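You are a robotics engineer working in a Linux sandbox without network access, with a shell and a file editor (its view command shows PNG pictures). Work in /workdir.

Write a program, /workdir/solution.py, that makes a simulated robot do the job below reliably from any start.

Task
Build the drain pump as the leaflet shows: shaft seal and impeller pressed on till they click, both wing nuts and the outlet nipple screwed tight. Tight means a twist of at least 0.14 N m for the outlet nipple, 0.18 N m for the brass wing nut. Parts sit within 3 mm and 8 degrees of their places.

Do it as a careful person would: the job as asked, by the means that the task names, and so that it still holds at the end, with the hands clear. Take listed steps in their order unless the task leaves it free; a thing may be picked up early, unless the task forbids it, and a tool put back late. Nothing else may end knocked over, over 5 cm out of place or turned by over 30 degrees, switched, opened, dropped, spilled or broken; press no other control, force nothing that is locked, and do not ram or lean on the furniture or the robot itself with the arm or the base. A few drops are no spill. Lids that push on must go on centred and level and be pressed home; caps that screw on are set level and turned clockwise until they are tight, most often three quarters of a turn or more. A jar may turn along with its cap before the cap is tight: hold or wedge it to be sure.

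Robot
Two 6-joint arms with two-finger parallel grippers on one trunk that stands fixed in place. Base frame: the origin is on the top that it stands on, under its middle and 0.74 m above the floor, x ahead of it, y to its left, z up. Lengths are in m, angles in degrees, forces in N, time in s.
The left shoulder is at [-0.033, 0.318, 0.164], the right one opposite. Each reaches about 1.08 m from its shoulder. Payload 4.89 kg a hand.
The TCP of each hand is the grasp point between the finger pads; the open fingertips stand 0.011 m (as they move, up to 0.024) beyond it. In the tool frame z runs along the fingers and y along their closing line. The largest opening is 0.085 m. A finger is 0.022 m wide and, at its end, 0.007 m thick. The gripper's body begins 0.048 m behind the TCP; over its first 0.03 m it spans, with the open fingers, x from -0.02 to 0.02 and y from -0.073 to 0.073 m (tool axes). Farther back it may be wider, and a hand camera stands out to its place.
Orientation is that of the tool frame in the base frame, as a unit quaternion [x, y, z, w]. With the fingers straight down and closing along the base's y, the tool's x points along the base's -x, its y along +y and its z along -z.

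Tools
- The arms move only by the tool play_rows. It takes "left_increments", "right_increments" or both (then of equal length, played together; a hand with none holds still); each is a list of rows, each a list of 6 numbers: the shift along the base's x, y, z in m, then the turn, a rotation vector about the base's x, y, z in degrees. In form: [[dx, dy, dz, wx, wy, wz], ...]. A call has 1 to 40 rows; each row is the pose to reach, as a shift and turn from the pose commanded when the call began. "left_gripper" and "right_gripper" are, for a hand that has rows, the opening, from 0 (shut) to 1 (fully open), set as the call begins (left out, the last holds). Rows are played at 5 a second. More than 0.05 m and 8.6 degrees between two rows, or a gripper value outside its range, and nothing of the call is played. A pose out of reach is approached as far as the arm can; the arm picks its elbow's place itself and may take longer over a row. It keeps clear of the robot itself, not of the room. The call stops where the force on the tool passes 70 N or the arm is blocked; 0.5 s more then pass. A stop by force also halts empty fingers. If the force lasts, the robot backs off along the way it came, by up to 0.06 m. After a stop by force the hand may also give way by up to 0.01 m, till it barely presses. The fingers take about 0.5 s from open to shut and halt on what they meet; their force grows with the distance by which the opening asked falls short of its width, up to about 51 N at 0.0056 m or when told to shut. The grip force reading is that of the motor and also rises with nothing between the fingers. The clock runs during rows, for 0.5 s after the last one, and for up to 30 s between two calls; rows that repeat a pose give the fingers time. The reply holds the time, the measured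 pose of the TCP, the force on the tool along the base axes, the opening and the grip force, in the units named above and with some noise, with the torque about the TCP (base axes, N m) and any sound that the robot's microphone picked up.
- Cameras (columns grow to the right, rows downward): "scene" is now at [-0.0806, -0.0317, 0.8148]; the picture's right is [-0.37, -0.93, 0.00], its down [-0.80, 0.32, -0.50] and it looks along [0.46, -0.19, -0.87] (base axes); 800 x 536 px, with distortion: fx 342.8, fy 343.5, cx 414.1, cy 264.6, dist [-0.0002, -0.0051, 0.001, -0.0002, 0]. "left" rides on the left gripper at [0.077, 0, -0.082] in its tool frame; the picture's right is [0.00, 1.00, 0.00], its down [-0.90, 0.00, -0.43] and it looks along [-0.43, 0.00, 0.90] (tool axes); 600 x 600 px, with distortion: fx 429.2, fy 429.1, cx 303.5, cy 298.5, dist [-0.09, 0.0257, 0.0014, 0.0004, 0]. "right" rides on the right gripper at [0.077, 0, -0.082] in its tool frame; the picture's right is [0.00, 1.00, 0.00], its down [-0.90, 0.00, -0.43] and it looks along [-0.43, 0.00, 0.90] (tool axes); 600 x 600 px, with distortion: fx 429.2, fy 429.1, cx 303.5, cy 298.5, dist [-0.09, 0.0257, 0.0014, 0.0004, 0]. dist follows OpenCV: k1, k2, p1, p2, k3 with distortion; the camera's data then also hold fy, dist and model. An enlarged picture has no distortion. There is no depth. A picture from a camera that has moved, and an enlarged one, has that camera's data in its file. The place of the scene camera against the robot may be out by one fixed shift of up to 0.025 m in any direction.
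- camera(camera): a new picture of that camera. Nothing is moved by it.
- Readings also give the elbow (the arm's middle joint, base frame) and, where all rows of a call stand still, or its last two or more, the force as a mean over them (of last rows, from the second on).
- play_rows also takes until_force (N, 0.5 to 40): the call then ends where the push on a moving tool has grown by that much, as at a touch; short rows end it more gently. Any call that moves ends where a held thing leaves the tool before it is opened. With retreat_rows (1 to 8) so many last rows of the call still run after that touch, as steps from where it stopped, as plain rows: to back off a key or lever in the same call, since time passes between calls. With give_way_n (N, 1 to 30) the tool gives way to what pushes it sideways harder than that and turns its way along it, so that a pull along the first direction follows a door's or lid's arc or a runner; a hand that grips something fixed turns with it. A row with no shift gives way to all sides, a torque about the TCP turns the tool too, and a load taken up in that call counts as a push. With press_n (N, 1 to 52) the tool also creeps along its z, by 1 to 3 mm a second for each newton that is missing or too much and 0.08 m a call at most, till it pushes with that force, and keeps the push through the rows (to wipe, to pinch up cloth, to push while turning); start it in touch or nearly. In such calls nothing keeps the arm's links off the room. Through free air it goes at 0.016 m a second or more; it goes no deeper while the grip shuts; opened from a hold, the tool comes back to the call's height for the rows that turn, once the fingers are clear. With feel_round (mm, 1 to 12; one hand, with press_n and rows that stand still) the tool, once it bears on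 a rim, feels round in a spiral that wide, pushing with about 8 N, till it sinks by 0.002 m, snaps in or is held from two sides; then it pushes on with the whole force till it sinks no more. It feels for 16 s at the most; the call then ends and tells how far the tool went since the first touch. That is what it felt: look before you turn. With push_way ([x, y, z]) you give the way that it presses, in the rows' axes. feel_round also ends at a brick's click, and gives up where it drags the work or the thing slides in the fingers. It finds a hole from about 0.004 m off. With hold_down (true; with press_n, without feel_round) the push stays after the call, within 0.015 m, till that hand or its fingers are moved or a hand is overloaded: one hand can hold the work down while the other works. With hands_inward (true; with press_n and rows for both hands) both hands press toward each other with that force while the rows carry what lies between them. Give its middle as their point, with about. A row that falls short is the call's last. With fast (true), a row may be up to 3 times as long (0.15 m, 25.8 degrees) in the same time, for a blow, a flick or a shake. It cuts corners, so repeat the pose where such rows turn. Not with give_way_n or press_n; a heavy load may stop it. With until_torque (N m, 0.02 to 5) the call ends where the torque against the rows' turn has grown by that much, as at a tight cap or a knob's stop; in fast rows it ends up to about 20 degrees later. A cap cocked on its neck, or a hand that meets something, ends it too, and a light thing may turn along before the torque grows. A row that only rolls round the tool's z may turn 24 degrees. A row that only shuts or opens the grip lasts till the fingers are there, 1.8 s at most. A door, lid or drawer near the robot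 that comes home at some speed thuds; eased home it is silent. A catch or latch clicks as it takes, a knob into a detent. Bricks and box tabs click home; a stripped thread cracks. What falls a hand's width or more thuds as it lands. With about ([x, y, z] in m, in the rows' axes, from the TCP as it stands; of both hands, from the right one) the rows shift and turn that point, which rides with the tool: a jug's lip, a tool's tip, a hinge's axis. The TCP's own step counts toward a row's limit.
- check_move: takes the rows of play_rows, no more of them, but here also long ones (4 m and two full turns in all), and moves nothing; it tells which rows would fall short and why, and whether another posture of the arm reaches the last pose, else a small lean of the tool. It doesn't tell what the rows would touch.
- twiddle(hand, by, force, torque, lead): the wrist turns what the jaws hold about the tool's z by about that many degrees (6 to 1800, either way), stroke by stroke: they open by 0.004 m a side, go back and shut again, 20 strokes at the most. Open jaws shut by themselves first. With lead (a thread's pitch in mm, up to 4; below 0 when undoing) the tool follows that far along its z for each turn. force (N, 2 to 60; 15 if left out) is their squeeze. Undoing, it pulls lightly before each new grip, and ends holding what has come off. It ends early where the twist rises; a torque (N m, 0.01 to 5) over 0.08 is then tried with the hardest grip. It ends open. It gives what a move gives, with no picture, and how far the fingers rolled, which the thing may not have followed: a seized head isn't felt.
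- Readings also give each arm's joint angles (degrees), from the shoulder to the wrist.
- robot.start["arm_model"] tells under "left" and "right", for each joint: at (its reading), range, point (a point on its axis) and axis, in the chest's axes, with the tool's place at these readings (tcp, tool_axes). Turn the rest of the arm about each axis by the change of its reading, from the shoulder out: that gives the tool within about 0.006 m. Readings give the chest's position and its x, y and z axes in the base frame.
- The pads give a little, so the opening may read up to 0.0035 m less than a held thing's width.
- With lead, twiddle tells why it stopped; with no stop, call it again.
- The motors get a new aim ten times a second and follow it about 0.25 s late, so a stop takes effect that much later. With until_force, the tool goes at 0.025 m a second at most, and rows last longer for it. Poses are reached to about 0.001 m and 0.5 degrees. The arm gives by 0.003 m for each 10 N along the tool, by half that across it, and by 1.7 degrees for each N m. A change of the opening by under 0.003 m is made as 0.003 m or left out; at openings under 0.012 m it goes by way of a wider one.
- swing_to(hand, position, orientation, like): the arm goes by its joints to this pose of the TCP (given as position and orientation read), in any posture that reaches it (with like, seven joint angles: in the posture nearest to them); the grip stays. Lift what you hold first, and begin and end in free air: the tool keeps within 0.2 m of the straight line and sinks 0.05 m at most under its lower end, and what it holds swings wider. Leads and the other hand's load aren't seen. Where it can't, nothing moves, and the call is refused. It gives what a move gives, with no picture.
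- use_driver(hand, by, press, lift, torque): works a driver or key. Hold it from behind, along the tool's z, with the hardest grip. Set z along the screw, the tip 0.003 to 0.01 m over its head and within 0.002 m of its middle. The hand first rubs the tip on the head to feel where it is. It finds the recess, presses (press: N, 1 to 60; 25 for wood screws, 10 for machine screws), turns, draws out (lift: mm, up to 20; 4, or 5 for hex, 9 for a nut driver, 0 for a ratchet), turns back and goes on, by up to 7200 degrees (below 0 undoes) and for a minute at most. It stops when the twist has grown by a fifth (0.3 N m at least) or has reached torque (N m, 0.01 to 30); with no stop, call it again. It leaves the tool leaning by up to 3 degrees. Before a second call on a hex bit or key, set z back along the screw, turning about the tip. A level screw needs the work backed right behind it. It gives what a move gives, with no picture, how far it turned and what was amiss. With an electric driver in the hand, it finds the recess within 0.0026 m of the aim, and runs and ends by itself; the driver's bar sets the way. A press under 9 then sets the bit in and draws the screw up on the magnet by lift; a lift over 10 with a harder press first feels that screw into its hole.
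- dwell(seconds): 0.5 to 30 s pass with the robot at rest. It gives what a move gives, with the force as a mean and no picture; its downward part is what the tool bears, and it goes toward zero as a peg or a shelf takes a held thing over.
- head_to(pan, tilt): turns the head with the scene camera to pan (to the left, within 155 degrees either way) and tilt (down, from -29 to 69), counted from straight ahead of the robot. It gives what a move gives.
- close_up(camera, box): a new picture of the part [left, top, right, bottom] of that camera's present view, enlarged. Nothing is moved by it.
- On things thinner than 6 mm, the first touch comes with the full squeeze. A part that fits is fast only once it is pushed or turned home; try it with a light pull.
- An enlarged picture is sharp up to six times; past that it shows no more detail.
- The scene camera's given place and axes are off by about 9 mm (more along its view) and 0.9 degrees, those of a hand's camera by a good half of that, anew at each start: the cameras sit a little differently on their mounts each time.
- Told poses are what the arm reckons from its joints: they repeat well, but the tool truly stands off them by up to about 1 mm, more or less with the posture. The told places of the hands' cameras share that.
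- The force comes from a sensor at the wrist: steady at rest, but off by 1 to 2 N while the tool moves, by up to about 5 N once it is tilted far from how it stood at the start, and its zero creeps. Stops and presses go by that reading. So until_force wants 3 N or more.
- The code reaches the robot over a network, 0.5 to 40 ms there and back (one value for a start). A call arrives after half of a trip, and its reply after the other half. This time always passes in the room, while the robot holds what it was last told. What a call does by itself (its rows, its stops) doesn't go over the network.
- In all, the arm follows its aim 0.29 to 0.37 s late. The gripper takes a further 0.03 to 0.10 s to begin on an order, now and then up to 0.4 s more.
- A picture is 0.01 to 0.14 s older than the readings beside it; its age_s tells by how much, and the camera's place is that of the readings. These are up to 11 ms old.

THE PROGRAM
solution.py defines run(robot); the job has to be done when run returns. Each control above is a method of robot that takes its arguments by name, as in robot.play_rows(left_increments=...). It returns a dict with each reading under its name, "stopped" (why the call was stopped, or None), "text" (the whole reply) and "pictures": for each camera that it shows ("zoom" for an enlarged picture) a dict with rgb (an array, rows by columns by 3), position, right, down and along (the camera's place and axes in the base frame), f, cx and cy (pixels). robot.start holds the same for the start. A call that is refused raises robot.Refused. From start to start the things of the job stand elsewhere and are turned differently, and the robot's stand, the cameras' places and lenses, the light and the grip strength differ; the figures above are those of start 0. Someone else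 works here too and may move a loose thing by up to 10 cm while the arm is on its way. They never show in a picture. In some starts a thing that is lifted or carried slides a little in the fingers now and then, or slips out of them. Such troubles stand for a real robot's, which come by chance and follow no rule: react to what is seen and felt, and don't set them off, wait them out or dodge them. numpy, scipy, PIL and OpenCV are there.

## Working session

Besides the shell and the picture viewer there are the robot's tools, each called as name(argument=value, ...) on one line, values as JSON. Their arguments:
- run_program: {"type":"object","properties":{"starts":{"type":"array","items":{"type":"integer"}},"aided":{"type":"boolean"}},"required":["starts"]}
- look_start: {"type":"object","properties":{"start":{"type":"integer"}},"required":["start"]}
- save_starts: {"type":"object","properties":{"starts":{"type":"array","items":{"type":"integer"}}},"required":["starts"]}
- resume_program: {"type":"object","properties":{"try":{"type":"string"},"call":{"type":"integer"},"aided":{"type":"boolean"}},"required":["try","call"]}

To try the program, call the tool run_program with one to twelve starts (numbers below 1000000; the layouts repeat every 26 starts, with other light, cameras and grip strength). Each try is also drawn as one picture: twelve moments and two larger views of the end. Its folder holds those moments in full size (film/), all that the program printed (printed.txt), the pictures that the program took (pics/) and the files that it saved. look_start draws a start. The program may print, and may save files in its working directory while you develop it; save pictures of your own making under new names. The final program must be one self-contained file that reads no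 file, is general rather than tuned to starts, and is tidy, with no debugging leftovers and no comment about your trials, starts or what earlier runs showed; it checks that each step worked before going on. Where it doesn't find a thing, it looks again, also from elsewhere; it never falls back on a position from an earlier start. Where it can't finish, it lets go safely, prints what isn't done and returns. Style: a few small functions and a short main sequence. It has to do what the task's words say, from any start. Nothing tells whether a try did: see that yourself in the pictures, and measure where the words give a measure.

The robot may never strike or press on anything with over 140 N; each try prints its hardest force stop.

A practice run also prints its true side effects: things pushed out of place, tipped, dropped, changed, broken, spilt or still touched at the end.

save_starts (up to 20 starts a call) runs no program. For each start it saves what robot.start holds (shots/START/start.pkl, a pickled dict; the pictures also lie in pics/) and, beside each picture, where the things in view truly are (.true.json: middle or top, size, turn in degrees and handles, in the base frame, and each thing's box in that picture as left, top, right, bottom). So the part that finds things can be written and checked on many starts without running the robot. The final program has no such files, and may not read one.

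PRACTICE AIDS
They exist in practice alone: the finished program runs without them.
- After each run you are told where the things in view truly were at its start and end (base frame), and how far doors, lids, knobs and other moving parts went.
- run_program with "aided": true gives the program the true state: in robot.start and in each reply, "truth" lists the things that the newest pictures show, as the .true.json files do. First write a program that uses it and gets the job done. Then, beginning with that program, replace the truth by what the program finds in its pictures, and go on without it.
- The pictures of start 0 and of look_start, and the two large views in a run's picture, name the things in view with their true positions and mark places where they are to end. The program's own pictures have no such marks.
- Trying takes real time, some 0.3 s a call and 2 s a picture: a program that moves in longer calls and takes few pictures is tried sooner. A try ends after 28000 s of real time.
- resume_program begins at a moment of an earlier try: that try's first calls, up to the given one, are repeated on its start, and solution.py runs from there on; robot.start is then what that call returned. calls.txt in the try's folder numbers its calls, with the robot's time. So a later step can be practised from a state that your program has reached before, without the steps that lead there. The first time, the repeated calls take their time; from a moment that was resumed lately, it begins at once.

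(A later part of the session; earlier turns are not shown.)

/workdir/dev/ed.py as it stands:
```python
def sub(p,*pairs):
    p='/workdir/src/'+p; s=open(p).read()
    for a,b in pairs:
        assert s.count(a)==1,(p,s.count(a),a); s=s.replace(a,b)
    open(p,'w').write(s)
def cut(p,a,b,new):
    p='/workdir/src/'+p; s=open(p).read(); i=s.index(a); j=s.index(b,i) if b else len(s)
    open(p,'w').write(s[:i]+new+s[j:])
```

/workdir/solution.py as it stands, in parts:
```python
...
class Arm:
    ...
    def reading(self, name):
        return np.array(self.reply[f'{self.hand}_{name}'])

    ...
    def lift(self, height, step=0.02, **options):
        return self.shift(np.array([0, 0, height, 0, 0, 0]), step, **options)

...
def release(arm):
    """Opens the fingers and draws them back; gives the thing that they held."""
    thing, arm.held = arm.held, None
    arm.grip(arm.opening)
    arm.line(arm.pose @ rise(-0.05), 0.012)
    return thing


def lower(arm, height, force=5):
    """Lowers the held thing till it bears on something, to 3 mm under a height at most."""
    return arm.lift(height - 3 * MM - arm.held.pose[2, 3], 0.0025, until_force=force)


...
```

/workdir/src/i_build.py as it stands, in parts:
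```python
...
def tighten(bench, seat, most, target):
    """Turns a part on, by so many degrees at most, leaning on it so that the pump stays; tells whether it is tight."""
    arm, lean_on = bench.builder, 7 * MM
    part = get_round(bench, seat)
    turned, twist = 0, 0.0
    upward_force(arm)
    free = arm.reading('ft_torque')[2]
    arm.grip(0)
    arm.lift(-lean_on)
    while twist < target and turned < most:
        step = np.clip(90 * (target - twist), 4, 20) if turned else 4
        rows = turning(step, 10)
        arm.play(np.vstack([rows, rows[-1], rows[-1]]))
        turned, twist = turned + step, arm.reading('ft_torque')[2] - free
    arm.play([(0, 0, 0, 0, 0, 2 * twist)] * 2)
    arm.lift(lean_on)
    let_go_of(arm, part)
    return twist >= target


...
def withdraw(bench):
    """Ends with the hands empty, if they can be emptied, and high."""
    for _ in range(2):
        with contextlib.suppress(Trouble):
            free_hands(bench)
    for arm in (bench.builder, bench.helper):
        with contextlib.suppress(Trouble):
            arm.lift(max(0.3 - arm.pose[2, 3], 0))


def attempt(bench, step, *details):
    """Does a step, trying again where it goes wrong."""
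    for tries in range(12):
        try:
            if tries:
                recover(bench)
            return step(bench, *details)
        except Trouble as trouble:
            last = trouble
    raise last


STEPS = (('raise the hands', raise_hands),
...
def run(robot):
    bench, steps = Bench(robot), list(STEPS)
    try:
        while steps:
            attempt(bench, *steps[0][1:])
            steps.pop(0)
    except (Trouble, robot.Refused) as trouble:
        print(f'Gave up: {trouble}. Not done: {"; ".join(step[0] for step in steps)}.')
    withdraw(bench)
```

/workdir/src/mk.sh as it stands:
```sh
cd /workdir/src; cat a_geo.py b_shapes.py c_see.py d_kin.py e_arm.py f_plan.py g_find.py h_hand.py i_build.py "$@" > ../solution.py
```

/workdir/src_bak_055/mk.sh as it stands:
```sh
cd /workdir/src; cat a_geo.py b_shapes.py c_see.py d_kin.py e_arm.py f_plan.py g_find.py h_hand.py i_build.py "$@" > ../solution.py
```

```bash
cd /workdir && python3 - <<'EOF'
import sys; sys.path.insert(0,'dev')
from ed import *
sub('i_build.py',("turned, twist = turned + step, arm.reading('ft_torque')[2] - free","turned, twist = turned + step, max(twist, arm.reading('ft_torque')[2] - free)"),
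('''    """Ends with the hands empty, if they can be emptied, and high."""''','''    """Ends with the hands empty and high; what cannot be carried to a free spot is let down where it is."""'''),
("""        with contextlib.suppress(Trouble):
            arm.lift(max(0.3""","""        with contextlib.suppress(Trouble):
            if arm.holding:
                lower(arm, 0)
                release(arm)
            arm.lift(max(0.3"""),
("""        except Trouble as trouble:
            last = trouble
    raise last
""","""        except Trouble as trouble:
            print(f'Setback: {trouble}.')
            last = trouble
    raise last
"""),
("""            steps.pop(0)
    except""","""            steps.pop(0)
        print('The pump is built.')
    except"""))
EOF
sh src/mk.sh; python3 -c "import solution"; awk 'length>120' solution.py; tail -72 solution.py; rm -rf src_bak_056; cp -r src src_bak_056; grep -n "open(\|pickle\|imwrite\|import os\|truth" solution.py
```

```text
    for arm in (bench.builder, bench.helper):
        if arm.holding:
            set_down(bench, arm)
        arm.line(backed(arm.pose), 0.012)
        if arm.held:
            bench.loose[arm.held.name] += 1
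            lose(bench, release(arm))


def recover(bench):
    """Gets ready to try a step again; a pump that is still open is stood ready anew."""
    free_hands(bench)
    if bench.pump and bench.loose['ring']:
        stand_motor(bench)


def withdraw(bench):
    """Ends with the hands empty and high; what cannot be carried to a free spot is let down where it is."""
    for _ in range(2):
        with contextlib.suppress(Trouble):
            free_hands(bench)
    for arm in (bench.builder, bench.helper):
        with contextlib.suppress(Trouble):
            if arm.holding:
                lower(arm, 0)
                release(arm)
            arm.lift(max(0.3 - arm.pose[2, 3], 0))


def attempt(bench, step, *details):
    """Does a step, trying again where it goes wrong."""
    for tries in range(12):
        try:
            if tries:
                recover(bench)
            return step(bench, *details)
        except Trouble as trouble:
            print(f'Setback: {trouble}.')
            last = trouble
    raise last


STEPS = (('raise the hands', raise_hands),
         ('find the parts', find_parts),
         ('stand the motor ready', stand_motor),
         ('put the seal on', lay_on_shaft, 'seal', SEAL_SEAT),
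         ('press the seal home', press_home, SEAL_SEAT, 12),
         ('put the impeller on', lay_on_shaft, 'impeller', IMPELLER_SEAT),
         ('press the impeller home', press_home, IMPELLER_SEAT, 13),
         ('lay the ring round the boss', lay_ring),
         ('put the housing on', lay_housing),
         ('start the first wing nut', start_thread, 'nut', NUT_SEATS[0]),
         ('run the first wing nut down', run_down, NUT_SEATS[0], 1870),
         ('start the second wing nut', start_thread, 'nut', NUT_SEATS[1]),
         ('run the second wing nut down', run_down, NUT_SEATS[1], 1870),
         ('tighten the wing nuts', tighten_nuts),
         ('put the ball in', lay_ball),
         ('start the nipple', start_thread, 'nipple', NIPPLE_SEAT),
         ('run the nipple down', run_down, NIPPLE_SEAT, 800),
         ('tighten the nipple', tighten_nipple))


def run(robot):
    bench, steps = Bench(robot), list(STEPS)
    try:
        while steps:
            attempt(bench, *steps[0][1:])
            steps.pop(0)
        print('The pump is built.')
    except (Trouble, robot.Refused) as trouble:
        print(f'Gave up: {trouble}. Not done: {"; ".join(step[0] for step in steps)}.')
    withdraw(bench)
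```

run_program(starts=[99,100,101,102,103,104,105,106,107,108,109,110])

```text
start 99: the program ran to its end; ended at 1055 s after 667 calls; force stops 0; side effects: none; picture: runs/056_start99/film.png
truly, at the start (base frame, m): sealing ring middle [0.147, -0.089, 0.022], turned -53.0 degrees; pump housing middle [0.711, -0.428, 0.029], turned -61.0 degrees; check ball middle [0.242, -0.058, 0.008], turned -29.0 degrees; shaft seal middle [0.239, -0.225, 0.006], turned -57.0 degrees; impeller middle [-0.037, -0.287, 0.007], turned -57.0 degrees; brass wing nut middle [0.536, -0.451, 0.009], turned -119.0 degrees; brass wing nut middle [0.395, -0.434, 0.009], turned -20.0 degrees; outlet nipple middle [0.287, -0.587, 0.02], turned -122.0 degrees; leaflet middle [0.516, -0.146, 0.133], turned -41.0 degrees
truly, at the end (base frame, m): drain pump motor middle [0.347, -0.299, 0.056], turned -123.0 degrees; sealing ring middle [0.347, -0.299, 0.068], turned -33.0 degrees; pump housing middle [0.329, -0.287, 0.1], turned -123.0 degrees; check ball middle [0.301, -0.268, 0.103], turned -9.0 degrees; impeller middle [0.347, -0.299, 0.091], turned 127.0 degrees; brass wing nut middle [0.319, -0.342, 0.112], turned 120.0 degrees; brass wing nut middle [0.375, -0.255, 0.112], turned 155.0 degrees; outlet nipple middle [0.3, -0.268, 0.123], turned -58.0 degrees; leaflet middle [0.516, -0.146, 0.133], turned -41.0 degrees; small parts board middle [0.165, -0.113, 0.01], turned -53.0 degrees
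Setback: the motor slipped from the fingers.
Setback: the nut slipped from the fingers.
The pump is built.

start 100: the program ran to its end; ended at 1045 s after 651 calls; force stops 0; side effects: none; picture: runs/056_start100/film.png
truly, at the start (base frame, m): drain pump motor middle [0.319, -0.353, 0.056], turned -163.0 degrees; sealing ring middle [0.163, -0.086, 0.022], turned -60.0 degrees; pump housing middle [0.62, -0.543, 0.029], turned 1.0 degrees; check ball middle [0.289, -0.204, 0.008], turned -163.0 degrees; shaft seal middle [0.049, -0.163, 0.006], turned -27.0 degrees; impeller middle [0.127, -0.226, 0.007], turned -80.0 degrees; brass wing nut middle [0.474, -0.733, 0.009], turned 33.0 degrees; brass wing nut middle [0.661, -0.669, 0.009], turned -141.0 degrees; outlet nipple middle [0.47, -0.487, 0.02], turned 79.0 degrees; leaflet middle [0.508, -0.168, 0.133], turned -43.0 degrees; small parts board middle [0.178, -0.112, 0.01], turned -60.0 degrees
truly, at the end (base frame, m): drain pump motor middle [0.319, -0.353, 0.056], turned -163.0 degrees; pump housing middle [0.312, -0.333, 0.1], turned -163.0 degrees; check ball middle [0.302, -0.299, 0.103], turned 175.0 degrees; impeller middle [0.319, -0.353, 0.091], turned -94.0 degrees; brass wing nut middle [0.368, -0.338, 0.112], turned 140.0 degrees; brass wing nut middle [0.269, -0.367, 0.112], turned 126.0 degrees; outlet nipple middle [0.302, -0.3, 0.123], turned 175.0 degrees; leaflet middle [0.508, -0.168, 0.133], turned -43.0 degrees; small parts board middle [0.178, -0.112, 0.01], turned -60.0 degrees
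Setback: the housing was not under the hand.
Setback: the housing was not where it had been seen.
The pump is built.

start 101: the program ran to its end; ended at 1103 s after 702 calls; force stops 0; side effects: none; picture: runs/056_start101/film.png
truly, at the start (base frame, m): drain pump motor middle [0.353, -0.291, 0.056], turned 106.0 degrees; sealing ring middle [0.171, -0.136, 0.022], turned -35.0 degrees; pump housing middle [0.452, -0.499, 0.029], turned -48.0 degrees; check ball middle [0.235, -0.133, 0.017], turned 40.0 degrees; shaft seal middle [0.268, -0.37, 0.006], turned -142.0 degrees; impeller middle [0.188, -0.333, 0.007], turned 39.0 degrees; brass wing nut middle [0.525, -0.704, 0.009], turned 150.0 degrees; brass wing nut middle [0.597, -0.642, 0.009], turned 30.0 degrees; outlet nipple middle [0.452, -0.644, 0.02], turned -49.0 degrees; leaflet middle [0.503, -0.102, 0.133], turned -42.0 degrees; small parts board middle [0.195, -0.154, 0.01], turned -35.0 degrees
truly, at the end (base frame, m): drain pump motor middle [0.357, -0.288, 0.056], turned 105.0 degrees; sealing ring middle [0.357, -0.289, 0.068], turned 18.0 degrees; pump housing middle [0.377, -0.283, 0.1], turned 105.0 degrees; check ball middle [0.412, -0.274, 0.103], turned 63.0 degrees; impeller middle [0.357, -0.288, 0.091], turned 155.0 degrees; brass wing nut middle [0.344, -0.238, 0.112], turned 63.0 degrees; brass wing nut middle [0.371, -0.339, 0.112], turned -114.0 degrees; outlet nipple middle [0.411, -0.274, 0.123], turned 23.0 degrees; leaflet middle [0.508, -0.101, 0.133], turned -43.0 degrees; small parts board middle [0.195, -0.154, 0.01], turned -35.0 degrees
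Setback: the ball was not where it had been seen.
Setback: the nipple was not under the hand.
Setback: the nipple was not where it had been seen.
The pump is built.

start 102: the program ran to its end; ended at 972 s after 629 calls; force stops 0; side effects: none; picture: runs/056_start102/film.png
truly, at the start (base frame, m): drain pump motor middle [0.341, -0.311, 0.056], turned 165.0 degrees; sealing ring middle [0.121, -0.065, 0.022], turned -35.0 degrees; pump housing middle [0.629, -0.528, 0.029], turned -86.0 degrees; check ball middle [0.303, -0.152, 0.008], turned -139.0 degrees; impeller middle [0.038, -0.126, 0.007], turned 142.0 degrees; brass wing nut middle [0.227, -0.245, 0.009], turned 18.0 degrees; brass wing nut middle [0.394, -0.688, 0.009], turned -85.0 degrees; outlet nipple middle [0.445, -0.475, 0.02], turned 129.0 degrees; leaflet middle [0.5, -0.115, 0.133], turned -42.0 degrees; small parts board middle [0.146, -0.083, 0.01], turned -35.0 degrees
truly, at the end (base frame, m): drain pump motor middle [0.339, -0.312, 0.056], turned 165.0 degrees; sealing ring middle [0.339, -0.312, 0.068], turned -105.0 degrees; pump housing middle [0.345, -0.292, 0.1], turned 165.0 degrees; check ball middle [0.354, -0.259, 0.103], turned 157.0 degrees; impeller middle [0.339, -0.312, 0.091], turned -65.0 degrees; brass wing nut middle [0.289, -0.298, 0.112], turned -53.0 degrees; brass wing nut middle [0.389, -0.326, 0.112], turned 152.0 degrees; outlet nipple middle [0.354, -0.259, 0.123], turned 177.0 degrees; leaflet middle [0.5, -0.115, 0.133], turned -42.0 degrees; small parts board middle [0.146, -0.083, 0.01], turned -35.0 degrees
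The pump is built.

start 103: the program ran to its end; ended at 1136 s after 715 calls; force stops 0; side effects: none; picture: runs/056_start103/film.png
truly, at the start (base frame, m): drain pump motor middle [0.218, -0.371, 0.056], turned -124.0 degrees; sealing ring middle [0.238, -0.126, 0.022], turned -47.0 degrees; pump housing middle [0.689, -0.463, 0.029], turned 92.0 degrees; check ball middle [0.11, 0.014, 0.008], turned -169.0 degrees; shaft seal middle [0.3, -0.51, 0.006], turned -123.0 degrees; impeller middle [0.009, -0.31, 0.007], turned 113.0 degrees; brass wing nut middle [0.45, -0.584, 0.009], turned -6.0 degrees; brass wing nut middle [0.579, -0.561, 0.009], turned -8.0 degrees; outlet nipple middle [0.388, -0.522, 0.02], turned 83.0 degrees; leaflet middle [0.478, -0.103, 0.133], turned -43.0 degrees
truly, at the end (base frame, m): drain pump motor middle [0.353, -0.357, 0.056], turned -126.0 degrees; sealing ring middle [0.353, -0.357, 0.068], turned -42.0 degrees; pump housing middle [0.336, -0.345, 0.1], turned -126.0 degrees; check ball middle [0.309, -0.325, 0.103], turned 127.0 degrees; impeller middle [0.353, -0.357, 0.091], turned 3.0 degrees; brass wing nut middle [0.383, -0.316, 0.112], turned 84.0 degrees; brass wing nut middle [0.322, -0.399, 0.112], turned -168.0 degrees; outlet nipple middle [0.308, -0.325, 0.123], turned -148.0 degrees; leaflet middle [0.478, -0.103, 0.133], turned -43.0 degrees; small parts board middle [0.258, -0.148, 0.01], turned -47.0 degrees
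The pump is built.

start 104: the program ran to its end; ended at 1070 s after 681 calls; force stops 0; side effects: none; picture: runs/056_start104/film.png
truly, at the start (base frame, m): drain pump motor middle [0.347, -0.405, 0.056], turned 48.0 degrees; sealing ring middle [0.135, -0.104, 0.022], turned -50.0 degrees; pump housing middle [0.654, -0.367, 0.029], turned 154.0 degrees; check ball middle [0.304, -0.151, 0.008], turned -94.0 degrees; shaft seal middle [0.081, -0.051, 0.006], turned 116.0 degrees; impeller middle [0.126, -0.32, 0.007], turned -23.0 degrees; brass wing nut middle [0.522, -0.42, 0.009], turned 57.0 degrees; brass wing nut middle [0.478, -0.576, 0.009], turned 113.0 degrees; outlet nipple middle [0.273, -0.268, 0.02], turned -44.0 degrees; leaflet middle [0.411, -0.038, 0.133], turned -43.0 degrees; small parts board middle [0.154, -0.127, 0.01], turned -50.0 degrees
truly, at the end (base frame, m): drain pump motor middle [0.348, -0.404, 0.056], turned 50.0 degrees; sealing ring middle [0.348, -0.404, 0.068], turned 133.0 degrees; pump housing middle [0.363, -0.418, 0.1], turned 50.0 degrees; check ball middle [0.39, -0.441, 0.103], turned 155.0 degrees; impeller middle [0.348, -0.404, 0.091], turned -130.0 degrees; brass wing nut middle [0.314, -0.444, 0.112], turned 42.0 degrees; brass wing nut middle [0.381, -0.365, 0.112], turned -138.0 degrees; outlet nipple middle [0.39, -0.44, 0.123], turned 159.0 degrees; folded green shorts middle [-0.347, 0.358, 0.008], turned -46.0 degrees
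Setback: the impeller was not under the hand.
Setback: the impeller was not where it had been seen.
The pump is built.

start 105: the program ran to its end; ended at 989 s after 630 calls; force stops 0; side effects: none; picture: runs/056_start105/film.png
truly, at the start (base frame, m): drain pump motor middle [0.337, -0.413, 0.056], turned 113.0 degrees; sealing ring middle [0.08, -0.119, 0.022], turned -26.0 degrees; pump housing middle [0.659, -0.447, 0.029], turned 126.0 degrees; check ball middle [0.164, 0.02, 0.008], turned -65.0 degrees; shaft seal middle [0.333, -0.198, 0.006], turned 156.0 degrees; impeller middle [0.163, -0.252, 0.007], turned 117.0 degrees; brass wing nut middle [0.406, -0.61, 0.009], turned -123.0 degrees; brass wing nut middle [0.471, -0.57, 0.009], turned -33.0 degrees; outlet nipple middle [0.256, -0.313, 0.02], turned -124.0 degrees; leaflet middle [0.477, -0.111, 0.133], turned -44.0 degrees
truly, at the end (base frame, m): drain pump motor middle [0.338, -0.415, 0.056], turned 114.0 degrees; sealing ring middle [0.339, -0.415, 0.068], turned 23.0 degrees; pump housing middle [0.357, -0.407, 0.1], turned 114.0 degrees; check ball middle [0.388, -0.393, 0.103], turned -129.0 degrees; shaft seal middle [0.338, -0.415, 0.077], turned 30.0 degrees; impeller middle [0.338, -0.415, 0.091], turned -76.0 degrees; brass wing nut middle [0.316, -0.368, 0.112], turned 118.0 degrees; brass wing nut middle [0.359, -0.462, 0.112], turned 127.0 degrees; outlet nipple middle [0.388, -0.392, 0.123], turned -87.0 degrees; leaflet middle [0.477, -0.111, 0.133], turned -44.0 degrees
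Setback: the nut was not under the hand.
Setback: the nut was not where it had been seen.
The pump is built.

start 106: the program ran to its end; ended at 1211 s after 499 calls; force stops 0; side effects: none; picture: runs/056_start106/film.png
truly, at the start (base frame, m): drain pump motor middle [0.311, -0.342, 0.056], turned -43.0 degrees; sealing ring middle [0.185, -0.013, 0.022], turned -44.0 degrees; pump housing middle [0.516, -0.481, 0.029], turned -7.0 degrees; check ball middle [0.069, -0.277, 0.008], turned 179.0 degrees; shaft seal middle [0.016, -0.224, 0.006], turned -21.0 degrees; impeller middle [0.185, -0.253, 0.007], turned 117.0 degrees; brass wing nut middle [0.569, -0.633, 0.009], turned 1.0 degrees; outlet nipple middle [0.143, -0.333, 0.02], turned -69.0 degrees; leaflet middle [0.504, -0.166, 0.133], turned -47.0 degrees; small parts board middle [0.207, -0.034, 0.01], turned -44.0 degrees
truly, at the end (base frame, m): drain pump motor middle [0.311, -0.342, 0.056], turned -43.0 degrees; sealing ring middle [0.185, -0.013, 0.022], turned -44.0 degrees; pump housing middle [0.516, -0.481, 0.029], turned -7.0 degrees; check ball middle [0.069, -0.277, 0.008], turned 179.0 degrees; shaft seal middle [0.016, -0.224, 0.006], turned -21.0 degrees; impeller middle [0.185, -0.253, 0.007], turned 117.0 degrees; brass wing nut middle [0.569, -0.633, 0.009], turned 1.0 degrees; outlet nipple middle [0.143, -0.333, 0.02], turned -69.0 degrees; leaflet middle [0.504, -0.166, 0.133], turned -47.0 degrees
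Setback: the motor was not where it had been seen.
Setback: found no motor.
Setback: the motor was not where it had been seen.
Setback: found no motor.
Setback: the motor was not where it had been seen.
Setback: found no motor.
Setback: the motor was not where it had been seen.
Setback: found no motor.
Setback: the motor was not where it had been seen.
Setback: found no motor.
Setback: the motor was not where it had been seen.
Setback: found no motor.
Gave up: found no motor. Not done: stand the motor ready; put the seal on; press the seal home; put the impeller on; press the impeller home; lay the ring round the boss; put the housing on; start the first wing nut; run the first wing nut down; start the second wing nut; run the second wing nut down; tighten the wing nuts; put the ball in; start the nipple; run the nipple down; tighten the nipple.

start 107: the program ran to its end; ended at 1057 s after 671 calls; force stops 0; side effects: none; picture: runs/056_start107/film.png
truly, at the start (base frame, m): drain pump motor middle [0.257, -0.524, 0.056], turned -168.0 degrees; sealing ring middle [0.16, -0.153, 0.022], turned -57.0 degrees; pump housing middle [0.647, -0.384, 0.029], turned -148.0 degrees; check ball middle [0.101, -0.111, 0.008], turned -120.0 degrees; shaft seal middle [0.293, -0.373, 0.006], turned -63.0 degrees; impeller middle [0.255, -0.271, 0.007], turned 143.0 degrees; brass wing nut middle [0.365, -0.333, 0.009], turned 168.0 degrees; brass wing nut middle [0.373, -0.474, 0.009], turned -39.0 degrees; outlet nipple middle [0.53, -0.514, 0.02], turned -137.0 degrees; leaflet middle [0.408, -0.092, 0.133], turned -42.0 degrees; small parts board middle [0.176, -0.179, 0.01], turned -57.0 degrees
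truly, at the end (base frame, m): drain pump motor middle [0.472, -0.419, 0.056], turned -168.0 degrees; sealing ring middle [0.472, -0.419, 0.068], turned -78.0 degrees; pump housing middle [0.468, -0.398, 0.1], turned -168.0 degrees; check ball middle [0.461, -0.366, 0.103], turned 37.0 degrees; impeller middle [0.472, -0.419, 0.091], turned 122.0 degrees; brass wing nut middle [0.523, -0.408, 0.112], turned -62.0 degrees; brass wing nut middle [0.421, -0.429, 0.112], turned 100.0 degrees; outlet nipple middle [0.461, -0.365, 0.123], turned 144.0 degrees; leaflet middle [0.408, -0.092, 0.133], turned -42.0 degrees
Setback: the seal was not under the hand.
Setback: the seal was not where it had been seen.
Setback: the nut slipped from the fingers.
The pump is built.

start 108: the program ran to its end; ended at 1071 s after 674 calls; force stops 1, the hardest at 70 N; side effects: none; picture: runs/056_start108/film.png
truly, at the start (base frame, m): drain pump motor middle [0.216, 0.003, 0.056], turned 109.0 degrees; sealing ring middle [-0.047, -0.217, 0.022], turned 86.0 degrees; pump housing middle [0.008, 0.147, 0.029], turned -113.0 degrees; check ball middle [0.139, -0.119, 0.008], turned -85.0 degrees; shaft seal middle [0.132, 0.116, 0.006], turned 4.0 degrees; impeller middle [0.078, -0.182, 0.007], turned 168.0 degrees; brass wing nut middle [0.03, 0.284, 0.009], turned -79.0 degrees; brass wing nut middle [0.194, 0.14, 0.009], turned 52.0 degrees; outlet nipple middle [0.126, 0.213, 0.02], turned 129.0 degrees
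truly, at the end (base frame, m): drain pump motor middle [0.215, 0.004, 0.056], turned 106.0 degrees; sealing ring middle [0.215, 0.005, 0.068], turned -112.0 degrees; pump housing middle [0.235, 0.011, 0.1], turned 106.0 degrees; check ball middle [0.268, 0.021, 0.103], turned -44.0 degrees; impeller middle [0.215, 0.004, 0.091], turned 66.0 degrees; brass wing nut middle [0.2, 0.054, 0.112], turned 16.0 degrees; brass wing nut middle [0.23, -0.046, 0.112], turned -164.0 degrees; outlet nipple middle [0.268, 0.02, 0.123], turned 131.0 degrees; leaflet middle [-0.181, 0.113, 0.133], turned 90.0 degrees
Setback: the nut did not catch its thread.
The pump is built.

start 109: the program ran to its end; ended at 1049 s after 662 calls; force stops 0; side effects: none; picture: runs/056_start109/film.png
truly, at the start (base frame, m): drain pump motor middle [0.297, -0.376, 0.056], turned 29.0 degrees; sealing ring middle [0.095, -0.2, 0.022], turned -53.0 degrees; pump housing middle [0.595, -0.571, 0.029], turned -98.0 degrees; check ball middle [0.263, -0.133, 0.008], turned 177.0 degrees; shaft seal middle [0.3, -0.031, 0.006], turned -131.0 degrees; impeller middle [0.197, -0.31, 0.007], turned -19.0 degrees; brass wing nut middle [0.414, -0.417, 0.009], turned -97.0 degrees; brass wing nut middle [0.453, -0.465, 0.009], turned 48.0 degrees; outlet nipple middle [0.405, -0.303, 0.02], turned -75.0 degrees; leaflet middle [0.517, -0.183, 0.133], turned -40.0 degrees
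truly, at the end (base frame, m): drain pump motor middle [0.261, 0.088, 0.056], turned -151.0 degrees; sealing ring middle [0.262, 0.087, 0.068], turned -105.0 degrees; pump housing middle [0.251, 0.107, 0.1], turned -151.0 degrees; check ball middle [0.234, 0.137, 0.103], turned 162.0 degrees; shaft seal middle [0.261, 0.088, 0.077], turned -99.0 degrees; impeller middle [0.261, 0.088, 0.091], turned 99.0 degrees; brass wing nut middle [0.307, 0.113, 0.112], turned 19.0 degrees; brass wing nut middle [0.216, 0.063, 0.112], turned 22.0 degrees; outlet nipple middle [0.234, 0.137, 0.123], turned 47.0 degrees
The pump is built.

start 110: the program ran to its end; ended at 1055 s after 668 calls; force stops 0; side effects: none; picture: runs/056_start110/film.png
truly, at the start (base frame, m): drain pump motor middle [0.298, -0.252, 0.056], turned 129.0 degrees; sealing ring middle [0.151, -0.085, 0.022], turned -45.0 degrees; pump housing middle [0.711, -0.508, 0.029], turned -88.0 degrees; check ball middle [0.247, -0.077, 0.008], turned -33.0 degrees; shaft seal middle [0.202, 0.013, 0.006], turned -78.0 degrees; impeller middle [0.001, -0.205, 0.007], turned -4.0 degrees; brass wing nut middle [0.487, -0.549, 0.009], turned 145.0 degrees; brass wing nut middle [0.527, -0.389, 0.009], turned -164.0 degrees; outlet nipple middle [0.339, -0.408, 0.02], turned -74.0 degrees; leaflet middle [0.456, -0.09, 0.133], turned -42.0 degrees; small parts board middle [0.172, -0.106, 0.01], turned -45.0 degrees
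truly, at the end (base frame, m): drain pump motor middle [0.298, -0.252, 0.056], turned 129.0 degrees; sealing ring middle [0.298, -0.253, 0.068], turned -118.0 degrees; pump housing middle [0.315, -0.239, 0.1], turned 129.0 degrees; check ball middle [0.342, -0.217, 0.103], turned 8.0 degrees; impeller middle [0.298, -0.252, 0.091], turned 169.0 degrees; brass wing nut middle [0.266, -0.211, 0.112], turned -24.0 degrees; brass wing nut middle [0.331, -0.293, 0.112], turned -29.0 degrees; outlet nipple middle [0.342, -0.217, 0.123], turned 42.0 degrees; leaflet middle [0.456, -0.09, 0.133], turned -42.0 degrees; small parts board middle [0.172, -0.106, 0.01], turned -45.0 degrees
Setback: the housing slipped from the fingers.
Setback: the nut slipped from the fingers.
Setback: the ball sits askew in the fingers.
The pump is built.
```

```bash
cd /workdir && ls runs | tail -15 && ls runs/056_start106 runs/056_start106/pics | head -80 && cat runs/056_start106/printed.txt && head -60 runs/056_start106/calls.txt
```

```text
055_start96
055_start97
055_start98
056_start100
056_start101
056_start102
056_start103
056_start104
056_start105
056_start106
056_start107
056_start108
056_start109
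056_start110
056_start99
runs/056_start106:
calls.txt
film
film.png
pics
printed.txt
solution.py

runs/056_start106/pics:
000_left.json
000_left.png
000_right.json
000_right.png
000_scene.json
000_scene.png
004_zoom.json
004_zoom.png
005_zoom.json
005_zoom.png
007_zoom.json
007_zoom.png
008_zoom.json
008_zoom.png
009_zoom.json
009_zoom.png
011_zoom.json
011_zoom.png
012_zoom.json
012_zoom.png
016_zoom.json
016_zoom.png
019_zoom.json
019_zoom.png
022_zoom.json
022_zoom.png
025_zoom.json
025_zoom.png
030_zoom.json
030_zoom.png
034_zoom.json
034_zoom.png
037_zoom.json
037_zoom.png
039_zoom.json
039_zoom.png
045_zoom.json
045_zoom.png
049_zoom.json
049_zoom.png
052_zoom.json
052_zoom.png
055_zoom.json
055_zoom.png
057_zoom.json
057_zoom.png
060_zoom.json
060_zoom.png
064_zoom.json
064_zoom.png
066_zoom.json
066_zoom.png
069_zoom.json
069_zoom.png
071_zoom.json
071_zoom.png
075_zoom.json
075_zoom.png
078_zoom.json
078_zoom.png
081_zoom.json
081_zoom.png
085_zoom.json
085_zoom.png
087_zoom.json
087_zoom.png
090_zoom.json
090_zoom.png
092_zoom.json
092_zoom.png
095_zoom.json
Setback: the motor was not where it had been seen.
Setback: found no motor.
Setback: the motor was not where it had been seen.
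Setback: found no motor.
Setback: the motor was not where it had been seen.
Setback: found no motor.
Setback: the motor was not where it had been seen.
Setback: found no motor.
Setback: the motor was not where it had been seen.
Setback: found no motor.
Setback: the motor was not where it had been seen.
Setback: found no motor.
Gave up: found no motor. Not done: stand the motor ready; put the seal on; press the seal home; put the impeller on; press the impeller home; lay the ring round the boss; put the housing on; start the first wing nut; run the first wing nut down; start the second wing nut; run the second wing nut down; tighten the wing nuts; put the ball in; start the nipple; run the nipple down; tighten the nipple.
1 2.0 s play_rows
2 3.5 s play_rows
3 4.6 s head_to
4 4.7 s close_up
5 6.0 s close_up
6 7.7 s close_up
7 8.8 s close_up
8 12.7 s close_up
9 14.3 s close_up
10 17.9 s close_up
11 24.2 s play_rows
12 24.2 s close_up
13 30.4 s play_rows
14 30.4 s close_up
15 36.7 s play_rows
16 36.7 s close_up
17 44.2 s play_rows
18 44.3 s close_up
19 46.8 s play_rows
20 48.3 s play_rows
21 50.7 s play_rows
22 50.7 s close_up
23 55.5 s play_rows
24 59.2 s play_rows
25 59.3 s close_up
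26 65.0 s play_rows
27 65.1 s close_up
28 69.0 s play_rows
29 69.0 s close_up
30 73.8 s play_rows
31 76.9 s play_rows
32 81.9 s play_rows
33 82.0 s close_up
34 86.7 s play_rows
35 90.2 s play_rows
36 90.2 s close_up
37 96.3 s play_rows
38 96.3 s close_up
39 103.0 s play_rows
40 103.0 s close_up
41 108.2 s play_rows
42 108.2 s close_up
43 113.0 s play_rows
44 113.0 s close_up
45 118.4 s play_rows
46 122.5 s play_rows
47 122.5 s close_up
48 125.3 s play_rows
49 125.4 s close_up
50 130.4 s play_rows
51 130.5 s close_up
52 134.3 s play_rows
53 134.3 s close_up
54 138.1 s play_rows
55 141.6 s play_rows
56 141.7 s close_up
57 145.7 s play_rows
58 145.7 s close_up
59 149.5 s play_rows
60 152.8 s play_rows
```

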